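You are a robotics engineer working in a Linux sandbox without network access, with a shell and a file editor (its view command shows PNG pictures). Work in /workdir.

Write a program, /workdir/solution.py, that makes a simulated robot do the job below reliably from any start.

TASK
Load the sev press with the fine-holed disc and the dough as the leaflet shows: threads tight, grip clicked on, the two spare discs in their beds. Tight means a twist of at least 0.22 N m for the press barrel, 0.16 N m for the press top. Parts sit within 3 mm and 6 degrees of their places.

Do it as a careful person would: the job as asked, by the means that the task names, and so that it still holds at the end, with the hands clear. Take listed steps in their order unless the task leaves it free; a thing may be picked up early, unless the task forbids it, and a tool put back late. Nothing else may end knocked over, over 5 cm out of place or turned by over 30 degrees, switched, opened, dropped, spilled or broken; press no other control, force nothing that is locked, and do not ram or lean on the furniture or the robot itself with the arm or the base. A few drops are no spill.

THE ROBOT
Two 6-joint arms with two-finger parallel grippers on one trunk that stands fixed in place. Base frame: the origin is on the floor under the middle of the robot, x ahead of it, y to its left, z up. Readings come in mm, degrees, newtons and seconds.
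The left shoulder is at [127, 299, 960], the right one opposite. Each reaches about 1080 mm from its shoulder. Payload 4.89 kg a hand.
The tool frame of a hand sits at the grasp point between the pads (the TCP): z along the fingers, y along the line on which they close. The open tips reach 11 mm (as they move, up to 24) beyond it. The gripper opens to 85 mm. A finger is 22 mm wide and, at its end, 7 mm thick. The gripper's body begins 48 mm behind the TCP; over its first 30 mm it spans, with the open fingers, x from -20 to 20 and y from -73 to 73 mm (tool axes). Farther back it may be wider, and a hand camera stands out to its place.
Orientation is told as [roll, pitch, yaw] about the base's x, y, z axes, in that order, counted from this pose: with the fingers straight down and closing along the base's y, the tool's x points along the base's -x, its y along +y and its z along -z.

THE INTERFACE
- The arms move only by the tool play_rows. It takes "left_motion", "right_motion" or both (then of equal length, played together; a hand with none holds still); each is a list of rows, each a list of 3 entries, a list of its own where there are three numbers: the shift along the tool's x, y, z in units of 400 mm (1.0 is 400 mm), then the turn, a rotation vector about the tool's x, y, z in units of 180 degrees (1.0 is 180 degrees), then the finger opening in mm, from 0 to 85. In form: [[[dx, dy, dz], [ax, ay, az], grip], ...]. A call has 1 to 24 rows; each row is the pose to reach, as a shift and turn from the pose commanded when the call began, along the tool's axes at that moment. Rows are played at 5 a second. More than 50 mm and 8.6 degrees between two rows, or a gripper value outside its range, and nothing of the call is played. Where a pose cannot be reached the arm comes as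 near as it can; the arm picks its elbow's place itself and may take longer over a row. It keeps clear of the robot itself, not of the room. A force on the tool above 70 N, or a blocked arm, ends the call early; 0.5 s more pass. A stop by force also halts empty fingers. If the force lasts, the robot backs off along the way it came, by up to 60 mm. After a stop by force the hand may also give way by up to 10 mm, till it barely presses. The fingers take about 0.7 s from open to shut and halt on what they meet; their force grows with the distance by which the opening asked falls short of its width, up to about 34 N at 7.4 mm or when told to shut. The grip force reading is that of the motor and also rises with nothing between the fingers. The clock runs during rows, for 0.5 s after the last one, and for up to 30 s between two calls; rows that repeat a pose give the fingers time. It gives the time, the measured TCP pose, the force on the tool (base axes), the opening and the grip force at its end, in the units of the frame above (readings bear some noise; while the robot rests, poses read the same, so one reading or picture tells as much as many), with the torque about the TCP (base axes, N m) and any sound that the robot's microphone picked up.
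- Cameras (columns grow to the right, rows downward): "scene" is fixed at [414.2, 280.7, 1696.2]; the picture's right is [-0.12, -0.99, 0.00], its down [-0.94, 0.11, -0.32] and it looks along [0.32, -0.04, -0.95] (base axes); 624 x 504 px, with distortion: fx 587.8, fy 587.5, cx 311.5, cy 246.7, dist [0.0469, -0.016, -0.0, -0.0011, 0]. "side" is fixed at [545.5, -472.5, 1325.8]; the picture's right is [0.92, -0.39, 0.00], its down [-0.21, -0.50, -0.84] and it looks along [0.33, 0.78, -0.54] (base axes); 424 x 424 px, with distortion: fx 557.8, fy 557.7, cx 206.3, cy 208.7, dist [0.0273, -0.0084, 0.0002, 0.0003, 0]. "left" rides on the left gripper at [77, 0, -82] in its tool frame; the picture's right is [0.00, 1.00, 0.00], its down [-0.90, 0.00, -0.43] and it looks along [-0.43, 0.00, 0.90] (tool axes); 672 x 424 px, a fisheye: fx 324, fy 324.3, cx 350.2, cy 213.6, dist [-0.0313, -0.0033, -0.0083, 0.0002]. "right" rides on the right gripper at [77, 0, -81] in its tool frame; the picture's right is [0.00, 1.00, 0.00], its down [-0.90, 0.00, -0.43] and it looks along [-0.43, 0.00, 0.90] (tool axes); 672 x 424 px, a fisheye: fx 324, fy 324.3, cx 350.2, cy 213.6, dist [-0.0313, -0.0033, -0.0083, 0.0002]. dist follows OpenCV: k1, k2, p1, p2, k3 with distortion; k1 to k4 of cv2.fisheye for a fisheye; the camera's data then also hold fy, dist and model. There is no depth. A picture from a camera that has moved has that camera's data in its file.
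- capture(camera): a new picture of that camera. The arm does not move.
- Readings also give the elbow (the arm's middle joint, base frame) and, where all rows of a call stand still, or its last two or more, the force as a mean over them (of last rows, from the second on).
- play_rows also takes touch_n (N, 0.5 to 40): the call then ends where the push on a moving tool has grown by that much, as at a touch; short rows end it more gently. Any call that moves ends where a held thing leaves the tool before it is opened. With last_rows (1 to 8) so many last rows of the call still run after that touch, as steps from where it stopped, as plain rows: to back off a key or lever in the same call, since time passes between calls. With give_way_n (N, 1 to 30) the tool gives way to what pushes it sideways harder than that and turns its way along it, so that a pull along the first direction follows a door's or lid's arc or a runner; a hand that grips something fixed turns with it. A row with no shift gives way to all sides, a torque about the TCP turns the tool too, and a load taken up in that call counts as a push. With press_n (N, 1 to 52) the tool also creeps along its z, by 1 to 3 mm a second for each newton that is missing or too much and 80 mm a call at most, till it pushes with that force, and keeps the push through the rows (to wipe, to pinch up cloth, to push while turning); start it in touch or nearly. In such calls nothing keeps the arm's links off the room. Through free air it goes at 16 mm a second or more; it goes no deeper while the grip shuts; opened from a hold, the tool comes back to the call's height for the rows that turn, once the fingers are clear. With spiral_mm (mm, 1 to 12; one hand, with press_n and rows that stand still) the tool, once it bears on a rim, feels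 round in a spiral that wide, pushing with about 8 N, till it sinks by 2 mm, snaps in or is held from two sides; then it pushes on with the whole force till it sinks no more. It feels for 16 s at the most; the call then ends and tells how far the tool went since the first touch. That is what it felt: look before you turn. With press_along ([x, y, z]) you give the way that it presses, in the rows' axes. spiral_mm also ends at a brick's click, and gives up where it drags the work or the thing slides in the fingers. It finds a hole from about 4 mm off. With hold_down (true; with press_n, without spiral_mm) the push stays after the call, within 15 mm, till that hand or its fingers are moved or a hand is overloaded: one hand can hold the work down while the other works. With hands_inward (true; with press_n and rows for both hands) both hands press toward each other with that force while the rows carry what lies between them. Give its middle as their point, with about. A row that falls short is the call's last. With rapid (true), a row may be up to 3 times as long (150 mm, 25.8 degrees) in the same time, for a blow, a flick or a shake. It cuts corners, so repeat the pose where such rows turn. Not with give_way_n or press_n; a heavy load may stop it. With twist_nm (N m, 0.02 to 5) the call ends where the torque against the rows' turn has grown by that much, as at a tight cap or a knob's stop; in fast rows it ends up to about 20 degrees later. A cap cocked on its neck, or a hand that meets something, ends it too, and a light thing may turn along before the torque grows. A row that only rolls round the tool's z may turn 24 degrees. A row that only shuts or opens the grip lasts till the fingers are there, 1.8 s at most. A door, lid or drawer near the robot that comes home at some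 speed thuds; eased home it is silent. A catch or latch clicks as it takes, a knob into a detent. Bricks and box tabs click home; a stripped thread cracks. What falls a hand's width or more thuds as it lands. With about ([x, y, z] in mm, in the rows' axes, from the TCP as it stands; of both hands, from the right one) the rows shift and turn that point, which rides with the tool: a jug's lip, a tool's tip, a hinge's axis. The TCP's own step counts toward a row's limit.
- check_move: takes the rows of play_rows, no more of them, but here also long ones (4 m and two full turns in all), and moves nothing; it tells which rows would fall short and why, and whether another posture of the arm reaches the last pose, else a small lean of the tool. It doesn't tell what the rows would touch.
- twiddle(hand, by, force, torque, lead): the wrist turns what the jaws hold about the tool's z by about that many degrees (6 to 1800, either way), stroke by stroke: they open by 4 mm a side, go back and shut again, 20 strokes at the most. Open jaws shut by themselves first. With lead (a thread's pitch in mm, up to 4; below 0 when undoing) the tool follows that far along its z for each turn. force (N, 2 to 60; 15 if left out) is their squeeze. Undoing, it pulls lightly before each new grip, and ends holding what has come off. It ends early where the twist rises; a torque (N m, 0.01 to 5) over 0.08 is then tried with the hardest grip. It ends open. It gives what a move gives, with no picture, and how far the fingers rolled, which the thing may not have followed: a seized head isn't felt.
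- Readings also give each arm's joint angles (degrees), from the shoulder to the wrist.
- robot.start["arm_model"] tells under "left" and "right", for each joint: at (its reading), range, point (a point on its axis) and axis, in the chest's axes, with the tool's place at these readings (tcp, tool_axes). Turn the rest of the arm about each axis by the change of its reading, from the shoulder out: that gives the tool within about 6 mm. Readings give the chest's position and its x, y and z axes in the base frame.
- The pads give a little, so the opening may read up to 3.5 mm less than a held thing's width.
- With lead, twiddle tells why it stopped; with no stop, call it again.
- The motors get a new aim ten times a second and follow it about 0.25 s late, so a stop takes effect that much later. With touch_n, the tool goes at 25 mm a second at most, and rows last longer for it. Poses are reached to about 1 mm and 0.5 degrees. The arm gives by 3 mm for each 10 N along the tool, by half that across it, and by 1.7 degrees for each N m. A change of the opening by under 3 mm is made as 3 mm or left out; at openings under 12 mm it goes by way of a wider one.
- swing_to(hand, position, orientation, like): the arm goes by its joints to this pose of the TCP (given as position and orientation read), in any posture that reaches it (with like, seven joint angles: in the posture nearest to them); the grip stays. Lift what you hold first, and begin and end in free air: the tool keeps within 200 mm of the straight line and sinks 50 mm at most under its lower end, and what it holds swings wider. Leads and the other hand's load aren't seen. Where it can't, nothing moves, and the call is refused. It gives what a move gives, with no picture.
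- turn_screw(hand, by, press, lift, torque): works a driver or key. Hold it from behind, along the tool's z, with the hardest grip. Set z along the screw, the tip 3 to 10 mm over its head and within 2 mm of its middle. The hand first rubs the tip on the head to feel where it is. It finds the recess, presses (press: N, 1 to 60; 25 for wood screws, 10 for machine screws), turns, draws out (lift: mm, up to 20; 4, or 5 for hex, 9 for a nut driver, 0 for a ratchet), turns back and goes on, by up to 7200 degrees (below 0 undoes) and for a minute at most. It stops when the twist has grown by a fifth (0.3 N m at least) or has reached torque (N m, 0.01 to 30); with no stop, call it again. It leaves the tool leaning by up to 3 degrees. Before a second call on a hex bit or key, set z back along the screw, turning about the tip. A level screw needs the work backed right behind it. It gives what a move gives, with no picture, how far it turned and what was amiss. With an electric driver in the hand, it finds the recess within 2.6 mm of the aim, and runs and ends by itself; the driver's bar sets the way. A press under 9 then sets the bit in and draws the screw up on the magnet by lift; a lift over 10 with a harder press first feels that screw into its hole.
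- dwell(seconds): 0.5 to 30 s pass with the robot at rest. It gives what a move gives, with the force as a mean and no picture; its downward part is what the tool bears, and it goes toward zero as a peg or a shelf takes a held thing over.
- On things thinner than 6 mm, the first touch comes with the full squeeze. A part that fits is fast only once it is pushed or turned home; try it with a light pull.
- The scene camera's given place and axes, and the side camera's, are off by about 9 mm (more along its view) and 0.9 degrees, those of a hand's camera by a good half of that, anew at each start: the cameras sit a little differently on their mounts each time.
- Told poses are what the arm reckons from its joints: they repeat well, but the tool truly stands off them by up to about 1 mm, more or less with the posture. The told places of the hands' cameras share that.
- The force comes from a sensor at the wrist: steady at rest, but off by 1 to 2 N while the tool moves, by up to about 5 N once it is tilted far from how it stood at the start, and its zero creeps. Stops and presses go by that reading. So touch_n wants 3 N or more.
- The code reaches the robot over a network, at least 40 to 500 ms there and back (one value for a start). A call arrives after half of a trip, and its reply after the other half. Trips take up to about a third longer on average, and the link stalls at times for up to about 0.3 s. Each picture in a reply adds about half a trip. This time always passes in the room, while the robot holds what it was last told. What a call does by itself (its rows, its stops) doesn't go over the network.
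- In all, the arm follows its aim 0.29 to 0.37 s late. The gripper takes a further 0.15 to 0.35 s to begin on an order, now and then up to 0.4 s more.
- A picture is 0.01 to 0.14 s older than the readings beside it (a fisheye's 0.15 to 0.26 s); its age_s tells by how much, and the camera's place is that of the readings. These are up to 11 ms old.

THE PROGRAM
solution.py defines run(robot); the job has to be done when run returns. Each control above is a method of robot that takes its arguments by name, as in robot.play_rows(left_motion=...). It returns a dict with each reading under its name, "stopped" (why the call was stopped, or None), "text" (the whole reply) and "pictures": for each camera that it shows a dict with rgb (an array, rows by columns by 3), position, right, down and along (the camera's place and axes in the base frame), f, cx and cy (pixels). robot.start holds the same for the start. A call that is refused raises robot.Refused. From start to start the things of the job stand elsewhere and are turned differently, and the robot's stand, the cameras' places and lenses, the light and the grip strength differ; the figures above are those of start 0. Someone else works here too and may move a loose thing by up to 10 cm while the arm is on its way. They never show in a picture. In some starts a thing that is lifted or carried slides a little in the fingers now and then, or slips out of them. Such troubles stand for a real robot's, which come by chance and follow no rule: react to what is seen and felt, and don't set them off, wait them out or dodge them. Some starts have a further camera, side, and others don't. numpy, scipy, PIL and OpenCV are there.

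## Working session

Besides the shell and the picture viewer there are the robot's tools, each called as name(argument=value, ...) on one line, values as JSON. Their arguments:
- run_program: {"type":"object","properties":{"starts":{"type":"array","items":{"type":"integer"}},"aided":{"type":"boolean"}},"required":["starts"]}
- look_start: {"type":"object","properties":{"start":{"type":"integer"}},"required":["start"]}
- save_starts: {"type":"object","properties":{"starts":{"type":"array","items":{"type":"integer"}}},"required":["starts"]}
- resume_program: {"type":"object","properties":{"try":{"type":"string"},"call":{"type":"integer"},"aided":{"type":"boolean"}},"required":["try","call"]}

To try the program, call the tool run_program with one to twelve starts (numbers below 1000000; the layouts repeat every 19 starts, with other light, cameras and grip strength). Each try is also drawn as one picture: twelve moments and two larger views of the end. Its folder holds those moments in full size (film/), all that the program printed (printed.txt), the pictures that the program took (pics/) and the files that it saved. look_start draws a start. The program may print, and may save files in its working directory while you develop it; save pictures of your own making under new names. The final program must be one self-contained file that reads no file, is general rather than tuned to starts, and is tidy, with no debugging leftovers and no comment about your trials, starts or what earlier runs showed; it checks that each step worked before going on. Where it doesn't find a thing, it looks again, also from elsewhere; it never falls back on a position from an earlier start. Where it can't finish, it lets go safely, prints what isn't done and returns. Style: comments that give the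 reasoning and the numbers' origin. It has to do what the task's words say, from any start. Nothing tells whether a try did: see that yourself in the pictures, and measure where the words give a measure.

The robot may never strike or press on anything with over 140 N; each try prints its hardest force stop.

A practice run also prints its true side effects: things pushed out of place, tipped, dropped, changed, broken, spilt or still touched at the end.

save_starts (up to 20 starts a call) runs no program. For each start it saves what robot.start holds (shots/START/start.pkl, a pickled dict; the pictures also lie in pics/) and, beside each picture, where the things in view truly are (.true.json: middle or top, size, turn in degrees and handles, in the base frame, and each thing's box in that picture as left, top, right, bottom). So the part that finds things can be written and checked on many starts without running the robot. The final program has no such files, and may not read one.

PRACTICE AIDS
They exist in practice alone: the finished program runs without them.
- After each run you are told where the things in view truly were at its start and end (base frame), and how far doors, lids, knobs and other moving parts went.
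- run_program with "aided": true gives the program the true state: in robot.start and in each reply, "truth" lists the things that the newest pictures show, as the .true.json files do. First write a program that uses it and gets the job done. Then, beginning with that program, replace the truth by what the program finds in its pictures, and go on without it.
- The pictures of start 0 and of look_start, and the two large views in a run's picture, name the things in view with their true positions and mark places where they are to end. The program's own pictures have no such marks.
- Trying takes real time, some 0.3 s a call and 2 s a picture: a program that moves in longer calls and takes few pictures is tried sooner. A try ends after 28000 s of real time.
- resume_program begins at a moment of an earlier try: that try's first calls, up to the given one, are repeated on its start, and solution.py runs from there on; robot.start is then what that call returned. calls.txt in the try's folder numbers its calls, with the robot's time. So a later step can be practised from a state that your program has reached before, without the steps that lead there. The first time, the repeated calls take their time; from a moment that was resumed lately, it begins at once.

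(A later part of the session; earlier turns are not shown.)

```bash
        bearing = barrel.raised(BARREL_HEIGHT - TOP_SKIRT + THREAD_TRAVEL)
        short = self.insert(self.fetch(TOP, bearing, 22, DEEP_TOP_HOLD, [BARREL]), TOP_SKIRT - THREAD_TRAVEL)
        self.hand.lift(28, step=3)
        self.put_down(self.taken_from)
        return short > -3

    def set_barrel(self):
        """The barrel's ends look alike and both fit the ring, but only one takes the top."""
        if is_lying(self.find(BARREL)):
            self.barrel_righted = False
            self.stand_up(BARREL)
        if not self.barrel_righted and not self.top_bears():
            self.turn_over(BARREL)
        self.barrel_righted = True
        bearing = BARREL_SEAT + THREAD_TRAVEL
        self.insert(self.fetch(BARREL, self.in_press(bearing), 25), RING_HEIGHT - bearing)
        self.release()

    def load_dough(self):
        # The rim would wedge the tips shut on the dough, so they stop 4 mm above it.
        depth = HOLDS["dough"].height - HOLDS["dough"].past - 7
        target = self.fetch(DOUGH, self.in_press(BARREL_RIM - depth), depth + 20)
        tips = self.tool_at(target).of(corners(hand_boxes(self.hand.width)))[..., 2].min()
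        extra = self.in_press(BARREL_RIM + 7).p[2] - tips
        self.insert(target.raised(extra), depth - extra)
        self.release()

    def set_plunger(self):
        """Two mm down the bore it becomes a push fit, of about 10 N."""
        target = self.fetch(PLUNGER, self.in_press(BARREL_RIM - 2), 22)
        self.insert(target, 3)
        self.hand.push_to(self.tool_at(target).p[2] + 2 - BARREL_RIM + PLUNGER_LEFT_AT, 25)
        self.release(28)

    def push_plunger(self):
        left_to_go = self.feel_top(self.in_press(PLUNGER_LEFT_AT + PLUNGER_HEIGHT).p) + PLUNGER_LEFT_AT - PLUNGER_SEAT
        self.hand.push_to(self.hand.pose.p[2] - left_to_go, 25)

    def set_top(self):
        to_tip = ROD_TIP - TOP_SEAT - THREAD_TRAVEL
        target = self.fetch(TOP, self.in_press(TOP_SEAT + THREAD_TRAVEL), to_tip + 16)
        self.insert(target.raised(to_tip - TOP_SKIRT - 10), 10)
        self.hand.lower_to(self.tool_at(target).p[2] + 9, step=4)
        self.insert(target, TOP_SKIRT - THREAD_TRAVEL)
        self.release()

    def set_grip(self):
        self.insert(self.fetch(GRIP, self.in_press(GRIP_SEAT), GRIP_SOCKET + 16), GRIP_SOCKET)
        self.release()

    def bring_stand_into_reach(self):
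        """If the rod is beyond the right arm's reach, slides the stand nearer by the shortest free way."""
        stand, rod = self.scene.poses["stand"], self.in_press(ROD_HOLD).p
        if right_hand_on(rod):
            return
        self.stand_home = self.stand_home or stand
        others = self.scene.obstacles(self.fitted)
        others = others[~over_stand(stand, others, 5)]
        for distance, way in itertools.product(range(8, 120, 4), [*stand.R.T[:2], *-stand.R.T[:2]]):
            if right_hand_on(rod + (distance - 6) * way) and not over_stand(stand, others - distance * way).any():
                self.push_stand(distance * way)
                return self.check_seat(GRIP, self.in_press(GRIP_SEAT))
        raise Trouble("the right hand cannot reach the rod")

    def return_stand(self):
        way_back = self.stand_home.p - self.scene.poses["stand"].p if self.stand_home else np.zeros(3)
        if norm(way_back) > 8:
            self.push_stand(way_back)
            self.check_seat(GRIP, self.in_press(GRIP_SEAT - 1))

    def click_grip(self):
        """The click takes more force than the plunger's fit and the dough bear, so the right hand holds
        the rod against it."""
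        left, right = self.hand, self.right
        if left.snapped:
            return
        self.bring_stand_into_reach()
        tool = right_hand_on(self.in_press(ROD_HOLD).p)
        if not tool:
            raise Trouble("the right hand cannot reach the rod")
        before, rest = tool.shifted(-70 * tool.R[:, 2]), right.aim
        self.feel_top(self.in_press(GRIP_SEAT + GRIP_HEIGHT).p)
        lowest = left.pose.p[2] - 7  # the plunger springs back by 5 mm, no more
        right.opening = 40
        try:
            if right.move(before, step=30, sweep=6) or right.move(tool, step=4, touch_n=8):
                raise Trouble("the right hand met something")
            right.open_to(0)
            if abs(right.width - HOLDS["plunger"].width) > 3:
                raise Trouble("the right hand missed the rod")
            while not left.snapped and left.pose.p[2] > lowest and left.force[2] < 50:
                self.squeeze_between_hands(2.3)
            self.squeeze_between_hands(-left.force[2])
        finally:
            right.open_to(40)
            left.lift(30)
            right.move(before, step=8)
            right.move(rest, step=30, sweep=6)
        if not left.snapped:
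            raise Trouble("the grip does not click")

    def squeeze_between_hands(self, force):
        """Adds this force, the left hand down and the right up. An arm gives 0.65 mm a newton along its
        tool and 0.24 across it, so the rod stays where it is."""
        left, right, shares = self.hand, self.right, force * vec(0.4, 0.8, 1, 1)
        reply = left.robot.play_rows(left_motion=left.rows([left.aim.raised(-0.65 * share) for share in shares]),
                                     right_motion=right.rows([right.aim.raised(0.24 * share) for share in shares]))
        left.read(reply)
        right.read(reply)

    # ---- the order

    def steps(self):
        def disc(kind):
            return lambda: self.lay_disc(kind), lambda: self.check_disc(kind)

        def at(part, height, **options):
            return lambda: self.check_seat(part, self.in_press(height), **options)

        return [
            Step("finding the stand", self.calibrate, lambda: None, True),
            Step("star disc into its bed", *disc("star")),
            Step("slotted disc into its bed", *disc("slotted")),
            Step("ring into the stand", self.seat_ring,
                 lambda: self.check_seat(RING, self.in_stand(POCKET_X, POCKET_DEPTH), POCKET_DEPTH)),
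            Step("fine-holed disc into the ring", *disc("fine-holed")),
            Step("barrel into the ring", self.set_barrel, at(BARREL, BARREL_SEAT + THREAD_TRAVEL, buried=7)),
            Step("barrel screwed tight", lambda: self.screw_on(BARREL, BARREL_TORQUE),
                 at(BARREL, BARREL_SEAT, buried=13), True),
            Step("dough into the barrel", self.load_dough, self.check_dough),
            Step("plunger into the barrel", self.set_plunger, at(PLUNGER, PLUNGER_LEFT_AT, buried=6, slack=11)),
            Step("plunger down onto the dough", self.push_plunger, at(PLUNGER, PLUNGER_SEAT, buried=6)),
            Step("top over the rod", self.set_top, at(TOP, TOP_SEAT + THREAD_TRAVEL)),
            Step("top screwed tight", lambda: self.screw_on(TOP, TOP_TORQUE), at(TOP, TOP_SEAT), True),
            Step("grip onto the rod", self.set_grip, at(GRIP, GRIP_SEAT)),
            Step("grip clicked on", self.click_grip, at(GRIP, GRIP_SEAT - 1), True),
            Step("stand back in its place", self.return_stand, lambda: None, True)]

    def goes_well(self, name, deed):
        try:
            deed()
        except (Trouble, self.hand.robot.Refused) as trouble:
            print(f"{name}: {trouble}")
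            self.let_go()
            return False
        return True

    def attempt(self, step):
        """Up to five tries. The check follows trouble too: a part may have slipped into its very seat."""
        for _ in range(5):
            if (self.goes_well(step.name, step.action) or not step.felt) and self.goes_well(step.name, step.check):
                return True
        return False


def run(robot):
    job = Job(robot)
    job.right.move(Pose(vec(480, -330, 1080), tool_axes(0)), step=40)  # beside its shoulder, out of the way
    steps = job.steps()
    while steps and job.attempt(steps[0]):
        steps.pop(0)
    with contextlib.suppress(Trouble):
        job.travel(Pose(vec(600, 400, job.scene.table + 300), tool_axes(0)))
    print("Not done: " + "; ".join(step.name for step in steps) if steps else "The sev press is loaded.")
E
cat > tmp/e.py <<'E'
exec(open('/workdir/dev/ed.py').read())
sub('h_job','self.barrel_righted = self.clicked = False','self.barrel_righted = False')
sub('e_hand','self.opening, self.sounds = 85.0, []','self.opening, self.snapped = 85.0, False')
sub('e_hand','''        if reply.get("heard"):
            self.sounds.append(str(reply["heard"]))
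''','''        self.snapped |= any(sound in str(reply.get("heard")) for sound in ("snap", "click"))
''')
sub('h_job','''    def set_grip(self):
''','''    def set_grip(self):
        self.hand.snapped = False
''')
between('f_scene','        wanted, claimed =','    def free_places','''        wanted, matches, claimed = {part.name for part in parts}, {}, []
        self.firm_ground += list(self.points["stand"][::10])
        for match, part, pose in sorted(found, key=lambda sighting: -sighting[0]):
            place = middle(part, pose)
            free = not over_stand(self.poses["stand"], place) and all(norm((place - p)[:2]) > 35 for p, _ in claimed)
            if free and part.name in wanted - set(matches):
                matches[part.name] = match
                claimed.append((place, pose.of(body(part))))
                self.note(part, pose)
                if match > 0.75:
                    self.firm_ground.append(place)
                if is_disc(part) and pose.p[2] > self.table + 1:  # its post stays when it goes
                    self.points.setdefault(f"post of the {part.name}", pose.of(circle(25, 0, corners=24)))
        # Whatever else is strongly coloured, such as folded clothes, is taken to be 45 mm high.
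        views = copy.deepcopy(views)
        for view, solid in itertools.product(views, [s for _, s in claimed] + [self.points["stand"]]):
            view.hide(solid)
        others = GRID[::4, ::4][table_map(views, self.table + 25, (-0.5, -0.4, 0.5, 0.6), (1, 0, 0, 1))[::4, ::4] > 0.8]
        self.points["other things"] = np.vstack([others + (self.table + z) * UP for z in (15, 30, 45)])
        return matches

    def claim(self, part, pose):
        """Notes a part that was taken for some other thing."""
        self.note(part, pose)
        others = self.points["other things"]
        self.points["other things"] = others[norm((others - middle(part, pose))[:, :2]) > 75]

''')
sub('f_scene','"""Finds these parts anew. The best matches are taken first, and each claims its place."""','"""Finds these parts anew and gives their matches. The best are taken first, and each claims its place."""')
sub('a_head','import itertools','import copy\nimport itertools')
sub('g_work','return scene.note(part, pose)','return scene.claim(part, pose)')
sub('/workdir/dev/trace.py',"'attempt calibrate plan top_bears insert screw_on feel_top shift_into_reach push_stand'","'attempt calibrate plan top_bears insert screw_on feel_top push_stand'")
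sub('/workdir/dev/trace.py',"('brassiness',0)","('slid_to',1),('locate_anyhow',1),('stray_spots',1)")
sub('/workdir/dev/trace.py',"        if not QUIET[0] and name!='attempt'","        if name=='slid_to':\n            if r is not a[3]: log('   SLID',a[1].name,r.p-a[3].p,turn_between(a[3].R,r.R))\n        elif name=='stray_spots': log('   strays',r)\n        elif not QUIET[0] and name!='attempt'")
E
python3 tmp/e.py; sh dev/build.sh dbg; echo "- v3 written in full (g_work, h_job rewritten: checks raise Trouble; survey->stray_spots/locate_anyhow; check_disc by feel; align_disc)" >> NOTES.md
```

```text
1673 solution.py
```

```bash
cd /workdir; ls; wc -l src/*.py solution.py
```

```text
__pycache__
dev
old
pics
runs
shots
solution.py
src
start0
tmp
   142 src/a_head.py
    68 src/b_parts.py
   202 src/c_view.py
   184 src/d_find.py
    86 src/e_hand.py
   179 src/f_scene.py
   439 src/g_work.py
   302 src/h_job.py
  1673 solution.py
  3275 total
```

```bash
cd /workdir; cat src/g_work.py
```

```text
# ---------------------------------------------------------------- taking, carrying and fitting

# How a part is held: the jaws' reading, the height on the part's axis that comes between the pads,
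# and how far the tips reach past that point.
Hold = namedtuple("Hold", "width height past")
HOLDS = {"ring": Hold(56.3, 14.5, 4),  # by its round neck, clear of the six-sided foot
         "barrel": Hold(49.5, 90, 15),  # any deeper, and its rim would meet the knuckles
         "dough": Hold(33.8, 48, 10),  # that squeezes with 3.5 N, half of what dents it
         "plunger": Hold(12, 97, 12),
         "top": Hold(57.3, 12, 2.5),  # barely, since the rod comes up through it towards the palm
         "grip": Hold(41.6, 25, 10),
         **{disc.name: Hold(48.8, 1.2, 3.2) for disc in DISCS.values()}}
LYING_HOLDS = {"barrel": Hold(49.5, 66, 8), "dough": Hold(33.8, 36, 8),
               "plunger": Hold(12, 62, 7), "grip": Hold(41.6, 25, 8)}
DEEP_TOP_HOLD = Hold(57.3, 8, 5)  # for when there is no rod
Grasp = namedtuple("Grasp", "hold yaw lean flipped", defaults=(0, False))

# Place, yaw and lean of the tool for seeing the table's working area from 300 mm above it.
VIEWPOINTS = [((700, 400), 0, 0), ((700, 100), 0, 0), ((870, 130), 0, 10), ((880, 400), 0, 5)]
OTHER_VIEWPOINTS = [((790, 440), -70, -10), ((780, 230), -70, -5), ((760, 100), 70, -5), ((760, 440), 70, 0)]
# Where a part that has caught on a rim is tried next; the seats have about 0.9 mm of play.
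FEELING_OFFSETS = np.vstack([np.zeros(3), circle(1.0, 0, corners=6), circle(2.0, 0, corners=12)])
PITCH = 2.0  # of both threads
LOADED_STAND_CENTRE = (-25, 0, 14)  # the press, in the pocket, weighs nearly as much as the stand
STAND_RECESSES = STAND._replace(solids=[])  # these are sharp, while its outer edges are rounded


def as_grasped(part, pose, grasp):
    """The same part in the same place; end for end if the grasp is flipped, and turned like the hand if
    it is round and stands."""
    if grasp.flipped:
        return end_for_end(part, pose)
    return pose if part.period or is_lying(pose) else Pose(pose.p, pose.tipping @ turn(grasp.yaw * UP))


def jaw_gap(hold):
    """The opening with which the jaws go round a part; the dough is 7 mm wider than it reads."""
    return hold.width + (14 if hold.width > 40 else 24)


def fingertips_at(point, yaw, lean):
    """The tool's pose that puts the tips of the shut fingers at the point."""
    axes = tool_axes(yaw, lean)
    return Pose(point - tip_reach(0) * axes[:, 2], axes)


class Worker:
    """The left hand's skills."""

    def __init__(self, robot):
        self.hand, self.scene = Hand(robot, "left"), Scene()
        self.loose = [*DISCS.values(), RING, BARREL, DOUGH, PLUNGER, TOP, GRIP]
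        self.fitted = [STAND]
        self.held = None  # the part in the hand
        self.in_hand = self.taken_from = None  # its pose in the tool's axes, and where it stood
        self.failed_yaw = {}  # of each part's last grasp that didn't hold

    # ---- moving and looking

    def travel(self, goal):
        hand = self.hand
        load = self.in_hand.of(body(self.held)) if self.held else None
        stopped = hand.play(self.scene.route(hand.pose, goal, max(hand.width, hand.opening), load))
        if stopped or norm(hand.pose.p - goal.p) > 8:
            raise Trouble(f"the hand did not arrive ({stopped})")

    def look_from(self, tool, room):
        """A picture with the open hand at that pose, or so much higher that it has this room."""
        while self.scene.clearance(within_reach(tool), 85, self.scene.obstacles()) < room:
            tool = tool.raised(8)
        if self.scene.clearance(self.hand.pose, 85, self.scene.obstacles()) < 4:
            self.hand.lift(25, step=8)  # the fingers have no room to open down there
        self.hand.opening = 85
        self.travel(within_reach(tool))
        return self.hand.look()

    def overview(self, viewpoints, height=300.0):
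        return [self.look_from(Pose(vec(*place, self.scene.table + height), tool_axes(yaw, lean)), 18)
                for place, yaw, lean in viewpoints]

    def inspect(self, point, yaws=(-60, 60)):
        """Close views from unlike sides, beginning with the nearest."""
        yaws = sorted(yaws, key=lambda yaw: abs(yaw - self.hand.pose.yaw))
        return [self.look_from(Pose(point + 45 * UP, tool_axes(yaw)), 18) for yaw in yaws]

    def calibrate(self):
        """Fits the stand and the camera's mount together. Views with the hand turned both ways show the
        mount's shift, views from two heights its tilt. The high ones also tell where it is safe to go low.
        Sight hardly tells the table's height from the camera's, so that is felt."""
        self.hand.mount[:6], self.scene = 0, Scene()
        far = self.overview(VIEWPOINTS)
        try:
            stand = find_stand(far)
        except Trouble:
            far = self.overview(OTHER_VIEWPOINTS)
            stand = find_stand(far)
        x, y, _ = stand.p
        views = self.overview([((x, y + 17), 90, 0), ((x - 40, y), 0, 20), ((x, y - 17), -90, 0)], 200)
        stand, match = calibrate_roughly(far + views, stand)
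        if match < 0.75:
            raise Trouble("the views of the stand disagree")
        self.scene.table = stand.p[2]
        self.scene.note(STAND, stand)
        self.scene.update(far, [*self.loose, LEAFLET])
        views += self.inspect(stand.p + (STAND_HEIGHT + 10) * UP, (-90, 0, 90))
        flat_spot = stand.of((np.mean([*BED_X.values()]), 32, STAND_HEIGHT))
        stand = stand.raised(self.feel_top(flat_spot))
        self.hand.lift(25)
        stand, match = fit(views, STAND_RECESSES, stand, SLIDE_SPIN, (8, 6, 4, 3, 2, 2), calibrate=True)
        if match < 0.7:
            raise Trouble("the views of the stand disagree")
        self.scene.shift_table(stand.p[2] - self.scene.table)
        self.scene.note(STAND, stand)

    def hide(self, views, parts):
        for view, part in itertools.product(views, parts):
            if part.name in self.scene.poses:
                view.hide(self.scene.poses[part.name].of(body(part)))

    def find(self, part):
        """The part's pose. If that isn't known, the table is looked over, from other sides too."""
        for viewpoints in (VIEWPOINTS, OTHER_VIEWPOINTS):
            if part.name not in self.scene.poses:
                self.survey(part, self.overview(viewpoints))
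        if part.name not in self.scene.poses:
            raise Trouble(f"the {part.name} is not to be seen")
        return self.scene.poses[part.name]

    def survey(self, part, views):
        """Finds the loose parts anew. If this one isn't clearly at rest on the table, it may have fallen
        onto something, so each place where it might be gets a close look."""
        scene = self.scene
        self.follow_stand(views)
        matches = scene.update(views, self.loose)
        if matches.get(part.name, 0) > 0.8 and not is_disc(part):
            return
        spots = [scene.poses[part.name].of(part.solids[0].mean(0))] if part.name in matches else []
        scene.poses.pop(part.name, None)
        self.hide(views, self.loose)
        for spot in spots + stray_spots(views, scene.table)[:3]:
            close = self.inspect(spot + (10 + body(part)[:, 2].max()) * UP)
            self.hide(close, [other for other in self.fitted if not is_disc(other) and other is not STAND])
            pose, match = locate_anyhow(close, part, spot, scene.table)
            if is_disc(part):
                read, pose, _ = max((read_disc(view, pose) for view in close), key=lambda guess: guess[2])
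                match *= read is part
            if match > LEAST_MATCH:
                return scene.claim(part, pose)

    def follow_stand(self, views):
        """Tells whether the stand has been moved, by more than such views err, and if so notes where to."""
        old = self.scene.poses["stand"]
        self.hide(views, self.fitted[1:])
        pose, match = locate(views, STAND, old)
        if match < LEAST_MATCH:
            guesses = likely_places(views, STAND, resting(STAND, self.scene.table), 3)
            pose, match = max((locate(views, STAND, g) for g in guesses if abs(wrap(g.yaw - old.yaw)) < 90),
                              key=lambda found: found[1], default=(old, 0))
        if match < 0.5:
            raise Trouble("the stand is not where it was")
        moved = norm(pose.p - old.p) > 4 or abs(wrap(pose.yaw - old.yaw)) > 2.5
        if moved:
            self.move_stand(pose)
        return moved

    def move_stand(self, pose):
        change = pose @ self.scene.poses["stand"].inverse()
        for part in self.fitted:
            self.scene.note(part, change @ self.scene.poses[part.name])

    # ---- taking a part

    def tool_for(self, part, pose, grasp):
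        """The tool's pose for a grasp. Over a lying part the yaw counts from its axis."""
        hold, lean = grasp.hold, np.radians(grasp.lean)
        point = as_grasped(part, pose, grasp).of((0, 0, hold.height))
        corner = hold.past * np.cos(lean) + 11 * abs(np.sin(lean))  # of a tip, below that point
        if is_lying(pose):
            axes = tool_axes(wrap(grasp.yaw + pose.heading), grasp.lean)
        else:
            axes = pose.tipping @ tool_axes(grasp.yaw, grasp.lean)
            point[2] += corner - hold.past
        floor = pose.of(body(part))[:, 2].min()
        if not (is_disc(part) and abs(floor - self.scene.table - POST_HEIGHT) < 0.5):  # a post is narrower
            point[2] = max(point[2], floor + 0.3 + corner)
        return Pose(point - (tip_reach(hold.width) - hold.past) * axes[:, 2], axes)

    def plan(self, part, grasps, targets, rise, receivers=()):
        """The least awkward pair of a grasp and one of the (penalty, pose) at which the part may end."""
        pose, opening = self.scene.poses[part.name], jaw_gap(grasps[0].hold)
        round_part, round_target = self.scene.obstacles([part]), self.scene.obstacles([part, *receivers])
        tools = [self.tool_for(part, pose, grasp) for grasp in grasps]
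        # The hand comes straight down, so its jaws have to be nearly level.
        costs = vec(*(self.scene.cost(t, opening, round_part, 45) if abs(t.R[2, 1]) < 0.15 else np.inf for t in tools))
        if part.name in self.failed_yaw:
            costs += [15 * np.cos(np.radians(tool.yaw - self.failed_yaw[part.name])) ** 2 for tool in tools]
        least, best = np.inf, None
        for index in np.argsort(costs):
            tool_on_part = as_grasped(part, pose, grasps[index]).inverse() @ tools[index]
            for penalty, target in targets:
                if costs[index] + penalty + 8 < least:  # no pose costs less than 8
                    total = costs[index] + penalty + self.scene.cost(target @ tool_on_part, opening, round_target, rise)
                    if total < least:
                        least, best = total, (grasps[index], target)
        if best is None:
            raise Trouble(f"there is no room to take the {part.name}")
        return best

    def confirm(self, part, views):
        """Notes where the part is now, since it may have been moved."""
        pose, match = locate(views, part, self.scene.poses.pop(part.name))
        if is_disc(part):
            read, pose, likeness = read_disc(views[0], pose)
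            match *= read is part and likeness > 0.3
        if match < LEAST_MATCH - 0.1:  # less will do where it is expected
            raise Trouble(f"the {part.name} is not where it was")
        self.scene.note(part, pose)
        return pose

    def take(self, part, grasp):
        hand = self.hand
        hover = self.tool_for(part, self.scene.poses[part.name], grasp)
        pose = self.confirm(part, [self.look_from(hover.at_height(self.scene.points[part.name][:, 2].max() + 42), 8)])
        tool = self.tool_for(part, pose, grasp)
        hand.opening = jaw_gap(grasp.hold)
        hand.move(within_reach(tool.at_height(hand.pose.p[2])), step=2)
        if hand.move(tool.raised(4), step=5, touch_n=5):
            raise Trouble(f"the hand met something over the {part.name}")
        # The tips reach 3 mm farther as they shut on a disc, and mustn't jam on what it lies on.
        if is_disc(part) and hand.lower_to(tool.p[2] - 4):
            pose = pose.at_height(hand.pose.p[2] - tip_reach(hand.width)) if pose.tilt < 1 else pose
            tool = tool.at_height(hand.pose.p[2] + 3.2)
        hand.move(tool)
        self.grip(part, grasp.hold)
        self.taken_from = as_grasped(part, pose, grasp)
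        in_hand = hand.pose.inverse() @ self.taken_from
        self.in_hand = in_hand.shifted(in_hand.of((0, 0, grasp.hold.height)) * (0, -1, 0))  # the jaws centre it
        self.held = part
        self.scene.forget(part)
        if hand.lift(12):
            raise Trouble(f"the {part.name} did not come up")

    def grip(self, part, hold):
        hand = self.hand
        if part is DOUGH:  # one short stroke from just clear of it, so that the jaws meet it slowly
            hand.open_to(42.5)
            hand.opening = hold.width
            hand.play([hand.aim.raised(1)] * 2)
        else:
            hand.open_to(hold.width - 9)  # 7.4 mm short gives the full force
        if hand.stopped or abs(hand.width - hold.width) > 3.5 or hand.squeeze < 1:
            self.failed_yaw[part.name] = hand.pose.yaw
            hand.open_to(jaw_gap(hold))
            raise Trouble(f"the jaws missed the {part.name}")

    def fetch(self, part, seat, rise, hold=None, receivers=None):
        """Takes the part in a way that suits its seat, and carries it to so far above that. Gives the seat,
        turned as the part is."""
        if is_lying(self.find(part)):
            self.stand_up(part)
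        leans = (0,) if is_disc(part) else (0, 10, 20, 30)  # leaning lengthens the reach by 4 mm a degree
        grasps = [Grasp(hold or HOLDS[part.name], yaw, lean) for yaw in range(-150, 151, 10) for lean in leans]
        targets = [(0, seat.spun(angle)) for angle in range(0, 360, part.period or 20)]
        grasp, target = self.plan(part, grasps, targets, rise, receivers or self.fitted)
        self.take(part, grasp)
        self.carry(target, rise)
        return target

    def stand_up(self, part, ends=None):
        """Takes a lying part with the hand leaning one way and sets it on end by leaning the other way."""
        grasps = [Grasp(LYING_HOLDS[part.name], yaw, lean, flipped) for yaw in (0, 180)
                  for lean in (-55, -45, -30, 30) for flipped in ends or {False, LYING_TILT[part.name] == 90}]
        poses = [upright(self.scene.table * UP, yaw) for yaw in range(0, 360, 30)]
        self.tip_over(part, grasps, self.scene.free_places(part, poses))

    def turn_over(self, part):
        """Sets a part on its other end. Over the table the hand can lean through 90 degrees only, so the
        part is laid down in between, where the second grasp has room too."""
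        scene, hold = self.scene, LYING_HOLDS[part.name]
        lying, others, targets = resting(part, scene.table, 90)[0], scene.obstacles([part]), []
        for penalty, pose in scene.free_places(part, [lying.spun(yaw) for yaw in range(0, 360, 30)]):
            tools = [self.tool_for(part, pose, Grasp(hold, yaw, lean, True)) for yaw, lean in ((0, 30), (180, -45))]
            penalty += min(scene.cost(tool, jaw_gap(hold), others, 45) for tool in tools)
            targets += [(penalty, pose), (penalty, pose @ upright((0, 0, 0), 180))]
        grasps = [Grasp(hold, yaw, lean) for yaw in range(-150, 151, 30) for lean in (-55, -45, 30, 45)]
        self.tip_over(part, grasps, targets)
        self.stand_up(part, [True])

    def tip_over(self, part, grasps, targets):
        grasp, target = self.plan(part, grasps, targets, 60)
        self.take(part, grasp)
        self.put_down(target)

    # ---- with a part in the hand

    def holding(self):
        hand = self.hand
        return self.held and hand.squeeze > 1 and (self.held is DOUGH or hand.width > hand.opening + 3)

    def tool_at(self, target):
        """The tool's pose that puts the held part at the target."""
        return target @ self.in_hand.inverse()

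    def check_hold(self):
        """Feels that the part is still held and looks how. Gives the view, without the part."""
        hand, part = self.hand, self.held
        if not self.holding():
            raise Trouble(f"the {part.name} has slipped out")
        view = hand.look()
        self.in_hand = slid_to(view, SQUEEZED_DOUGH if part is DOUGH else part, hand.pose, self.in_hand)
        if is_disc(part) and part.period:
            read, pose, _ = read_disc(view, hand.pose @ self.in_hand)
            self.in_hand = hand.pose.inverse() @ pose if read is part else self.in_hand
        view.hide((hand.pose @ self.in_hand).of(body(part)))
        return view

    def carry(self, target, height):
        self.travel(within_reach(self.tool_at(target.raised(height))))
        view = self.check_hold()
        if over_stand(self.scene.poses["stand"], target.p) and self.follow_stand([view]):
            raise Trouble("the stand has been moved")

    def insert(self, target, depth):
        """Lowers the held part into a seat of that depth, and gives how far above its target it ends.
        Where it catches on the rim, it is lifted and tried a little aside: rubbing would drag the light
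        stand along."""
        hand = self.hand
        for count, offset in enumerate(FEELING_OFFSETS):
            tool = self.tool_at(target)
            hand.settle(tool.raised(depth + 3).shifted(offset), self.in_hand.p)
            if self.holding():
                hand.lower_to(tool.p[2] - (3 if self.held is DOUGH else 5))
            short = hand.pose.p[2] - tool.p[2]
            if short < depth / 2 and self.holding():
                return short
            hand.lift(3)
            if count % 6 == 0 or not self.holding():
                self.check_hold()
        raise Trouble(f"the {self.held.name} does not go in")

    def put_down(self, target):
        hand, part = self.hand, self.held
        self.carry(target, 22)
        tool = self.tool_at(target)
        hand.move(tool.raised(7), step=5)
        # The lightly held dough slides in the jaws sooner than it is felt.
        met = hand.lower_to(tool.p[2] - (2 if part is DOUGH else 6)) or part is DOUGH
        if not met or not self.holding():
            raise Trouble(f"the {part.name} was not set down")
        self.scene.note(part, target)
        self.release()

    def release(self, by=14.0):
        self.hand.open_to(self.hand.width + by)
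        self.held = None

    def let_go(self):
        """After trouble: puts what is still held back where it stood, or failing that, right below."""
        if self.holding():
            with contextlib.suppress(Trouble):
                self.put_down(self.taken_from)
        if self.holding():
            self.hand.lower_to(self.scene.table, step=3)
        if self.held:
            self.release()

    # ---- turning and pushing

    def screw_on(self, part, torque):
        """Turns a part that rests on its thread clockwise till it is tight."""
        hand, hold = self.hand, HOLDS[part.name]
        tool = self.tool_for(part, self.scene.poses[part.name], Grasp(hold, 150))
        hand.opening = jaw_gap(hold)
        self.travel(within_reach(tool.at_height(hand.pose.p[2])))
        if hand.move(tool.raised(3), step=5, touch_n=5):
            raise Trouble(f"the hand met something over the {part.name}")
        for _ in range(8):  # three turns seat it, and it may take one more to catch the thread
            hand.settle(tool)
            self.grip(part, hold)
            height = hand.pose.p[2]
            # The thread runs at 0.04 N m; a regrip alone changes the reading by up to 0.1.
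            seated = hand.move(hand.aim.spun(-250), sweep=6, press_n=5, twist_nm=0.14)
            tool = tool.raised(-np.clip(height - hand.pose.p[2], 0, PITCH * 250 / 360))
            tight = seated and self.tighten(torque)
            hand.open_to(jaw_gap(hold))
            hand.lift(3)  # takes back the push
            if tight:
                return
        raise Trouble(f"the {part.name} does not tighten")

    def tighten(self, torque):
        """Turns on in small steps and reads the torque at rest. It climbs slowly over the last 25
        degrees of a thread, then by 0.1 N m a degree."""
        hand = self.hand
        end = max(hand.pose.yaw - 70, -155)
        while hand.torque[2] < torque and hand.pose.yaw > end:
            angle = -4 if hand.torque[2] < 0.18 else -1.5
            hand.play([hand.aim.spun(angle / 2)] + [hand.aim.spun(angle)] * 2)
        return hand.torque[2] >= torque

    def feel_top(self, point):
        """Sets the shut fingertips on what should end at this point. Gives how much higher they meet it;
        they go 8 mm lower at most."""
        hand = self.hand
        tools = [fingertips_at(point, 0, lean) for lean in (0, 3, 6, 10)]
        tool = next((t for t in tools if stretch(t.raised(10)) < FULL_STRETCH), tools[-1])
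        self.travel(within_reach(tool.raised(32)))
        hand.open_to(0)
        if not hand.move(tool.raised(6), step=5, touch_n=3):
            hand.lower_to(tool.p[2] - 8)
        return hand.pose.p[2] - tool.p[2]

    def push_stand(self, shift):
        """Slides the stand along one of its axes with the shut fingers. They push towards its centre of
        weight, so that it hardly turns."""
        hand, scene, stand = self.hand, self.scene, self.scene.poses["stand"]
        inward = max([*np.eye(3)[:2], *-np.eye(3)[:2]], key=lambda axis: stand.R @ axis @ shift)
        way = stand.R @ inward
        shift = way * (way @ shift)
        face = stand.of(np.where(inward, -inward * (STAND_LENGTH, STAND_WIDTH, 0) / 2, LOADED_STAND_CENTRE))
        tools = [fingertips_at(face - 24 * way, yaw, lean)
                 for yaw in range(-150, 151, 15) for lean in range(-30, 31, 15)]
        near, far = scene.obstacles() - 10 * way, scene.obstacles(self.fitted) - shift
        costs = [scene.cost(tool, 0, np.vstack([near, far]), 40) for tool in tools]
        if min(costs) == np.inf:
            raise Trouble("there is no room to push the stand")
        tool = tools[np.argmin(costs)]
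        self.travel(within_reach(tool.at_height(hand.pose.p[2])))
        hand.open_to(0)
        self.travel(tool.raised(30))
        if hand.lower_to(tool.p[2], force=5, step=4) or not hand.move(tool.shifted(25 * way), step=2, touch_n=3):
            raise Trouble("the fingers did not come to the stand's side")
        hand.move(hand.aim.shifted(shift + 6 * way), step=2.5)  # the arm gives 6 mm before the stand slides
        self.move_stand(stand.shifted(shift))
        hand.move(hand.aim.shifted(-15 * way), step=4)
        self.travel(within_reach(hand.pose.at_height(stand.p[2] + 260)))
        self.follow_stand(self.inspect(stand.p + shift + 150 * UP))
```

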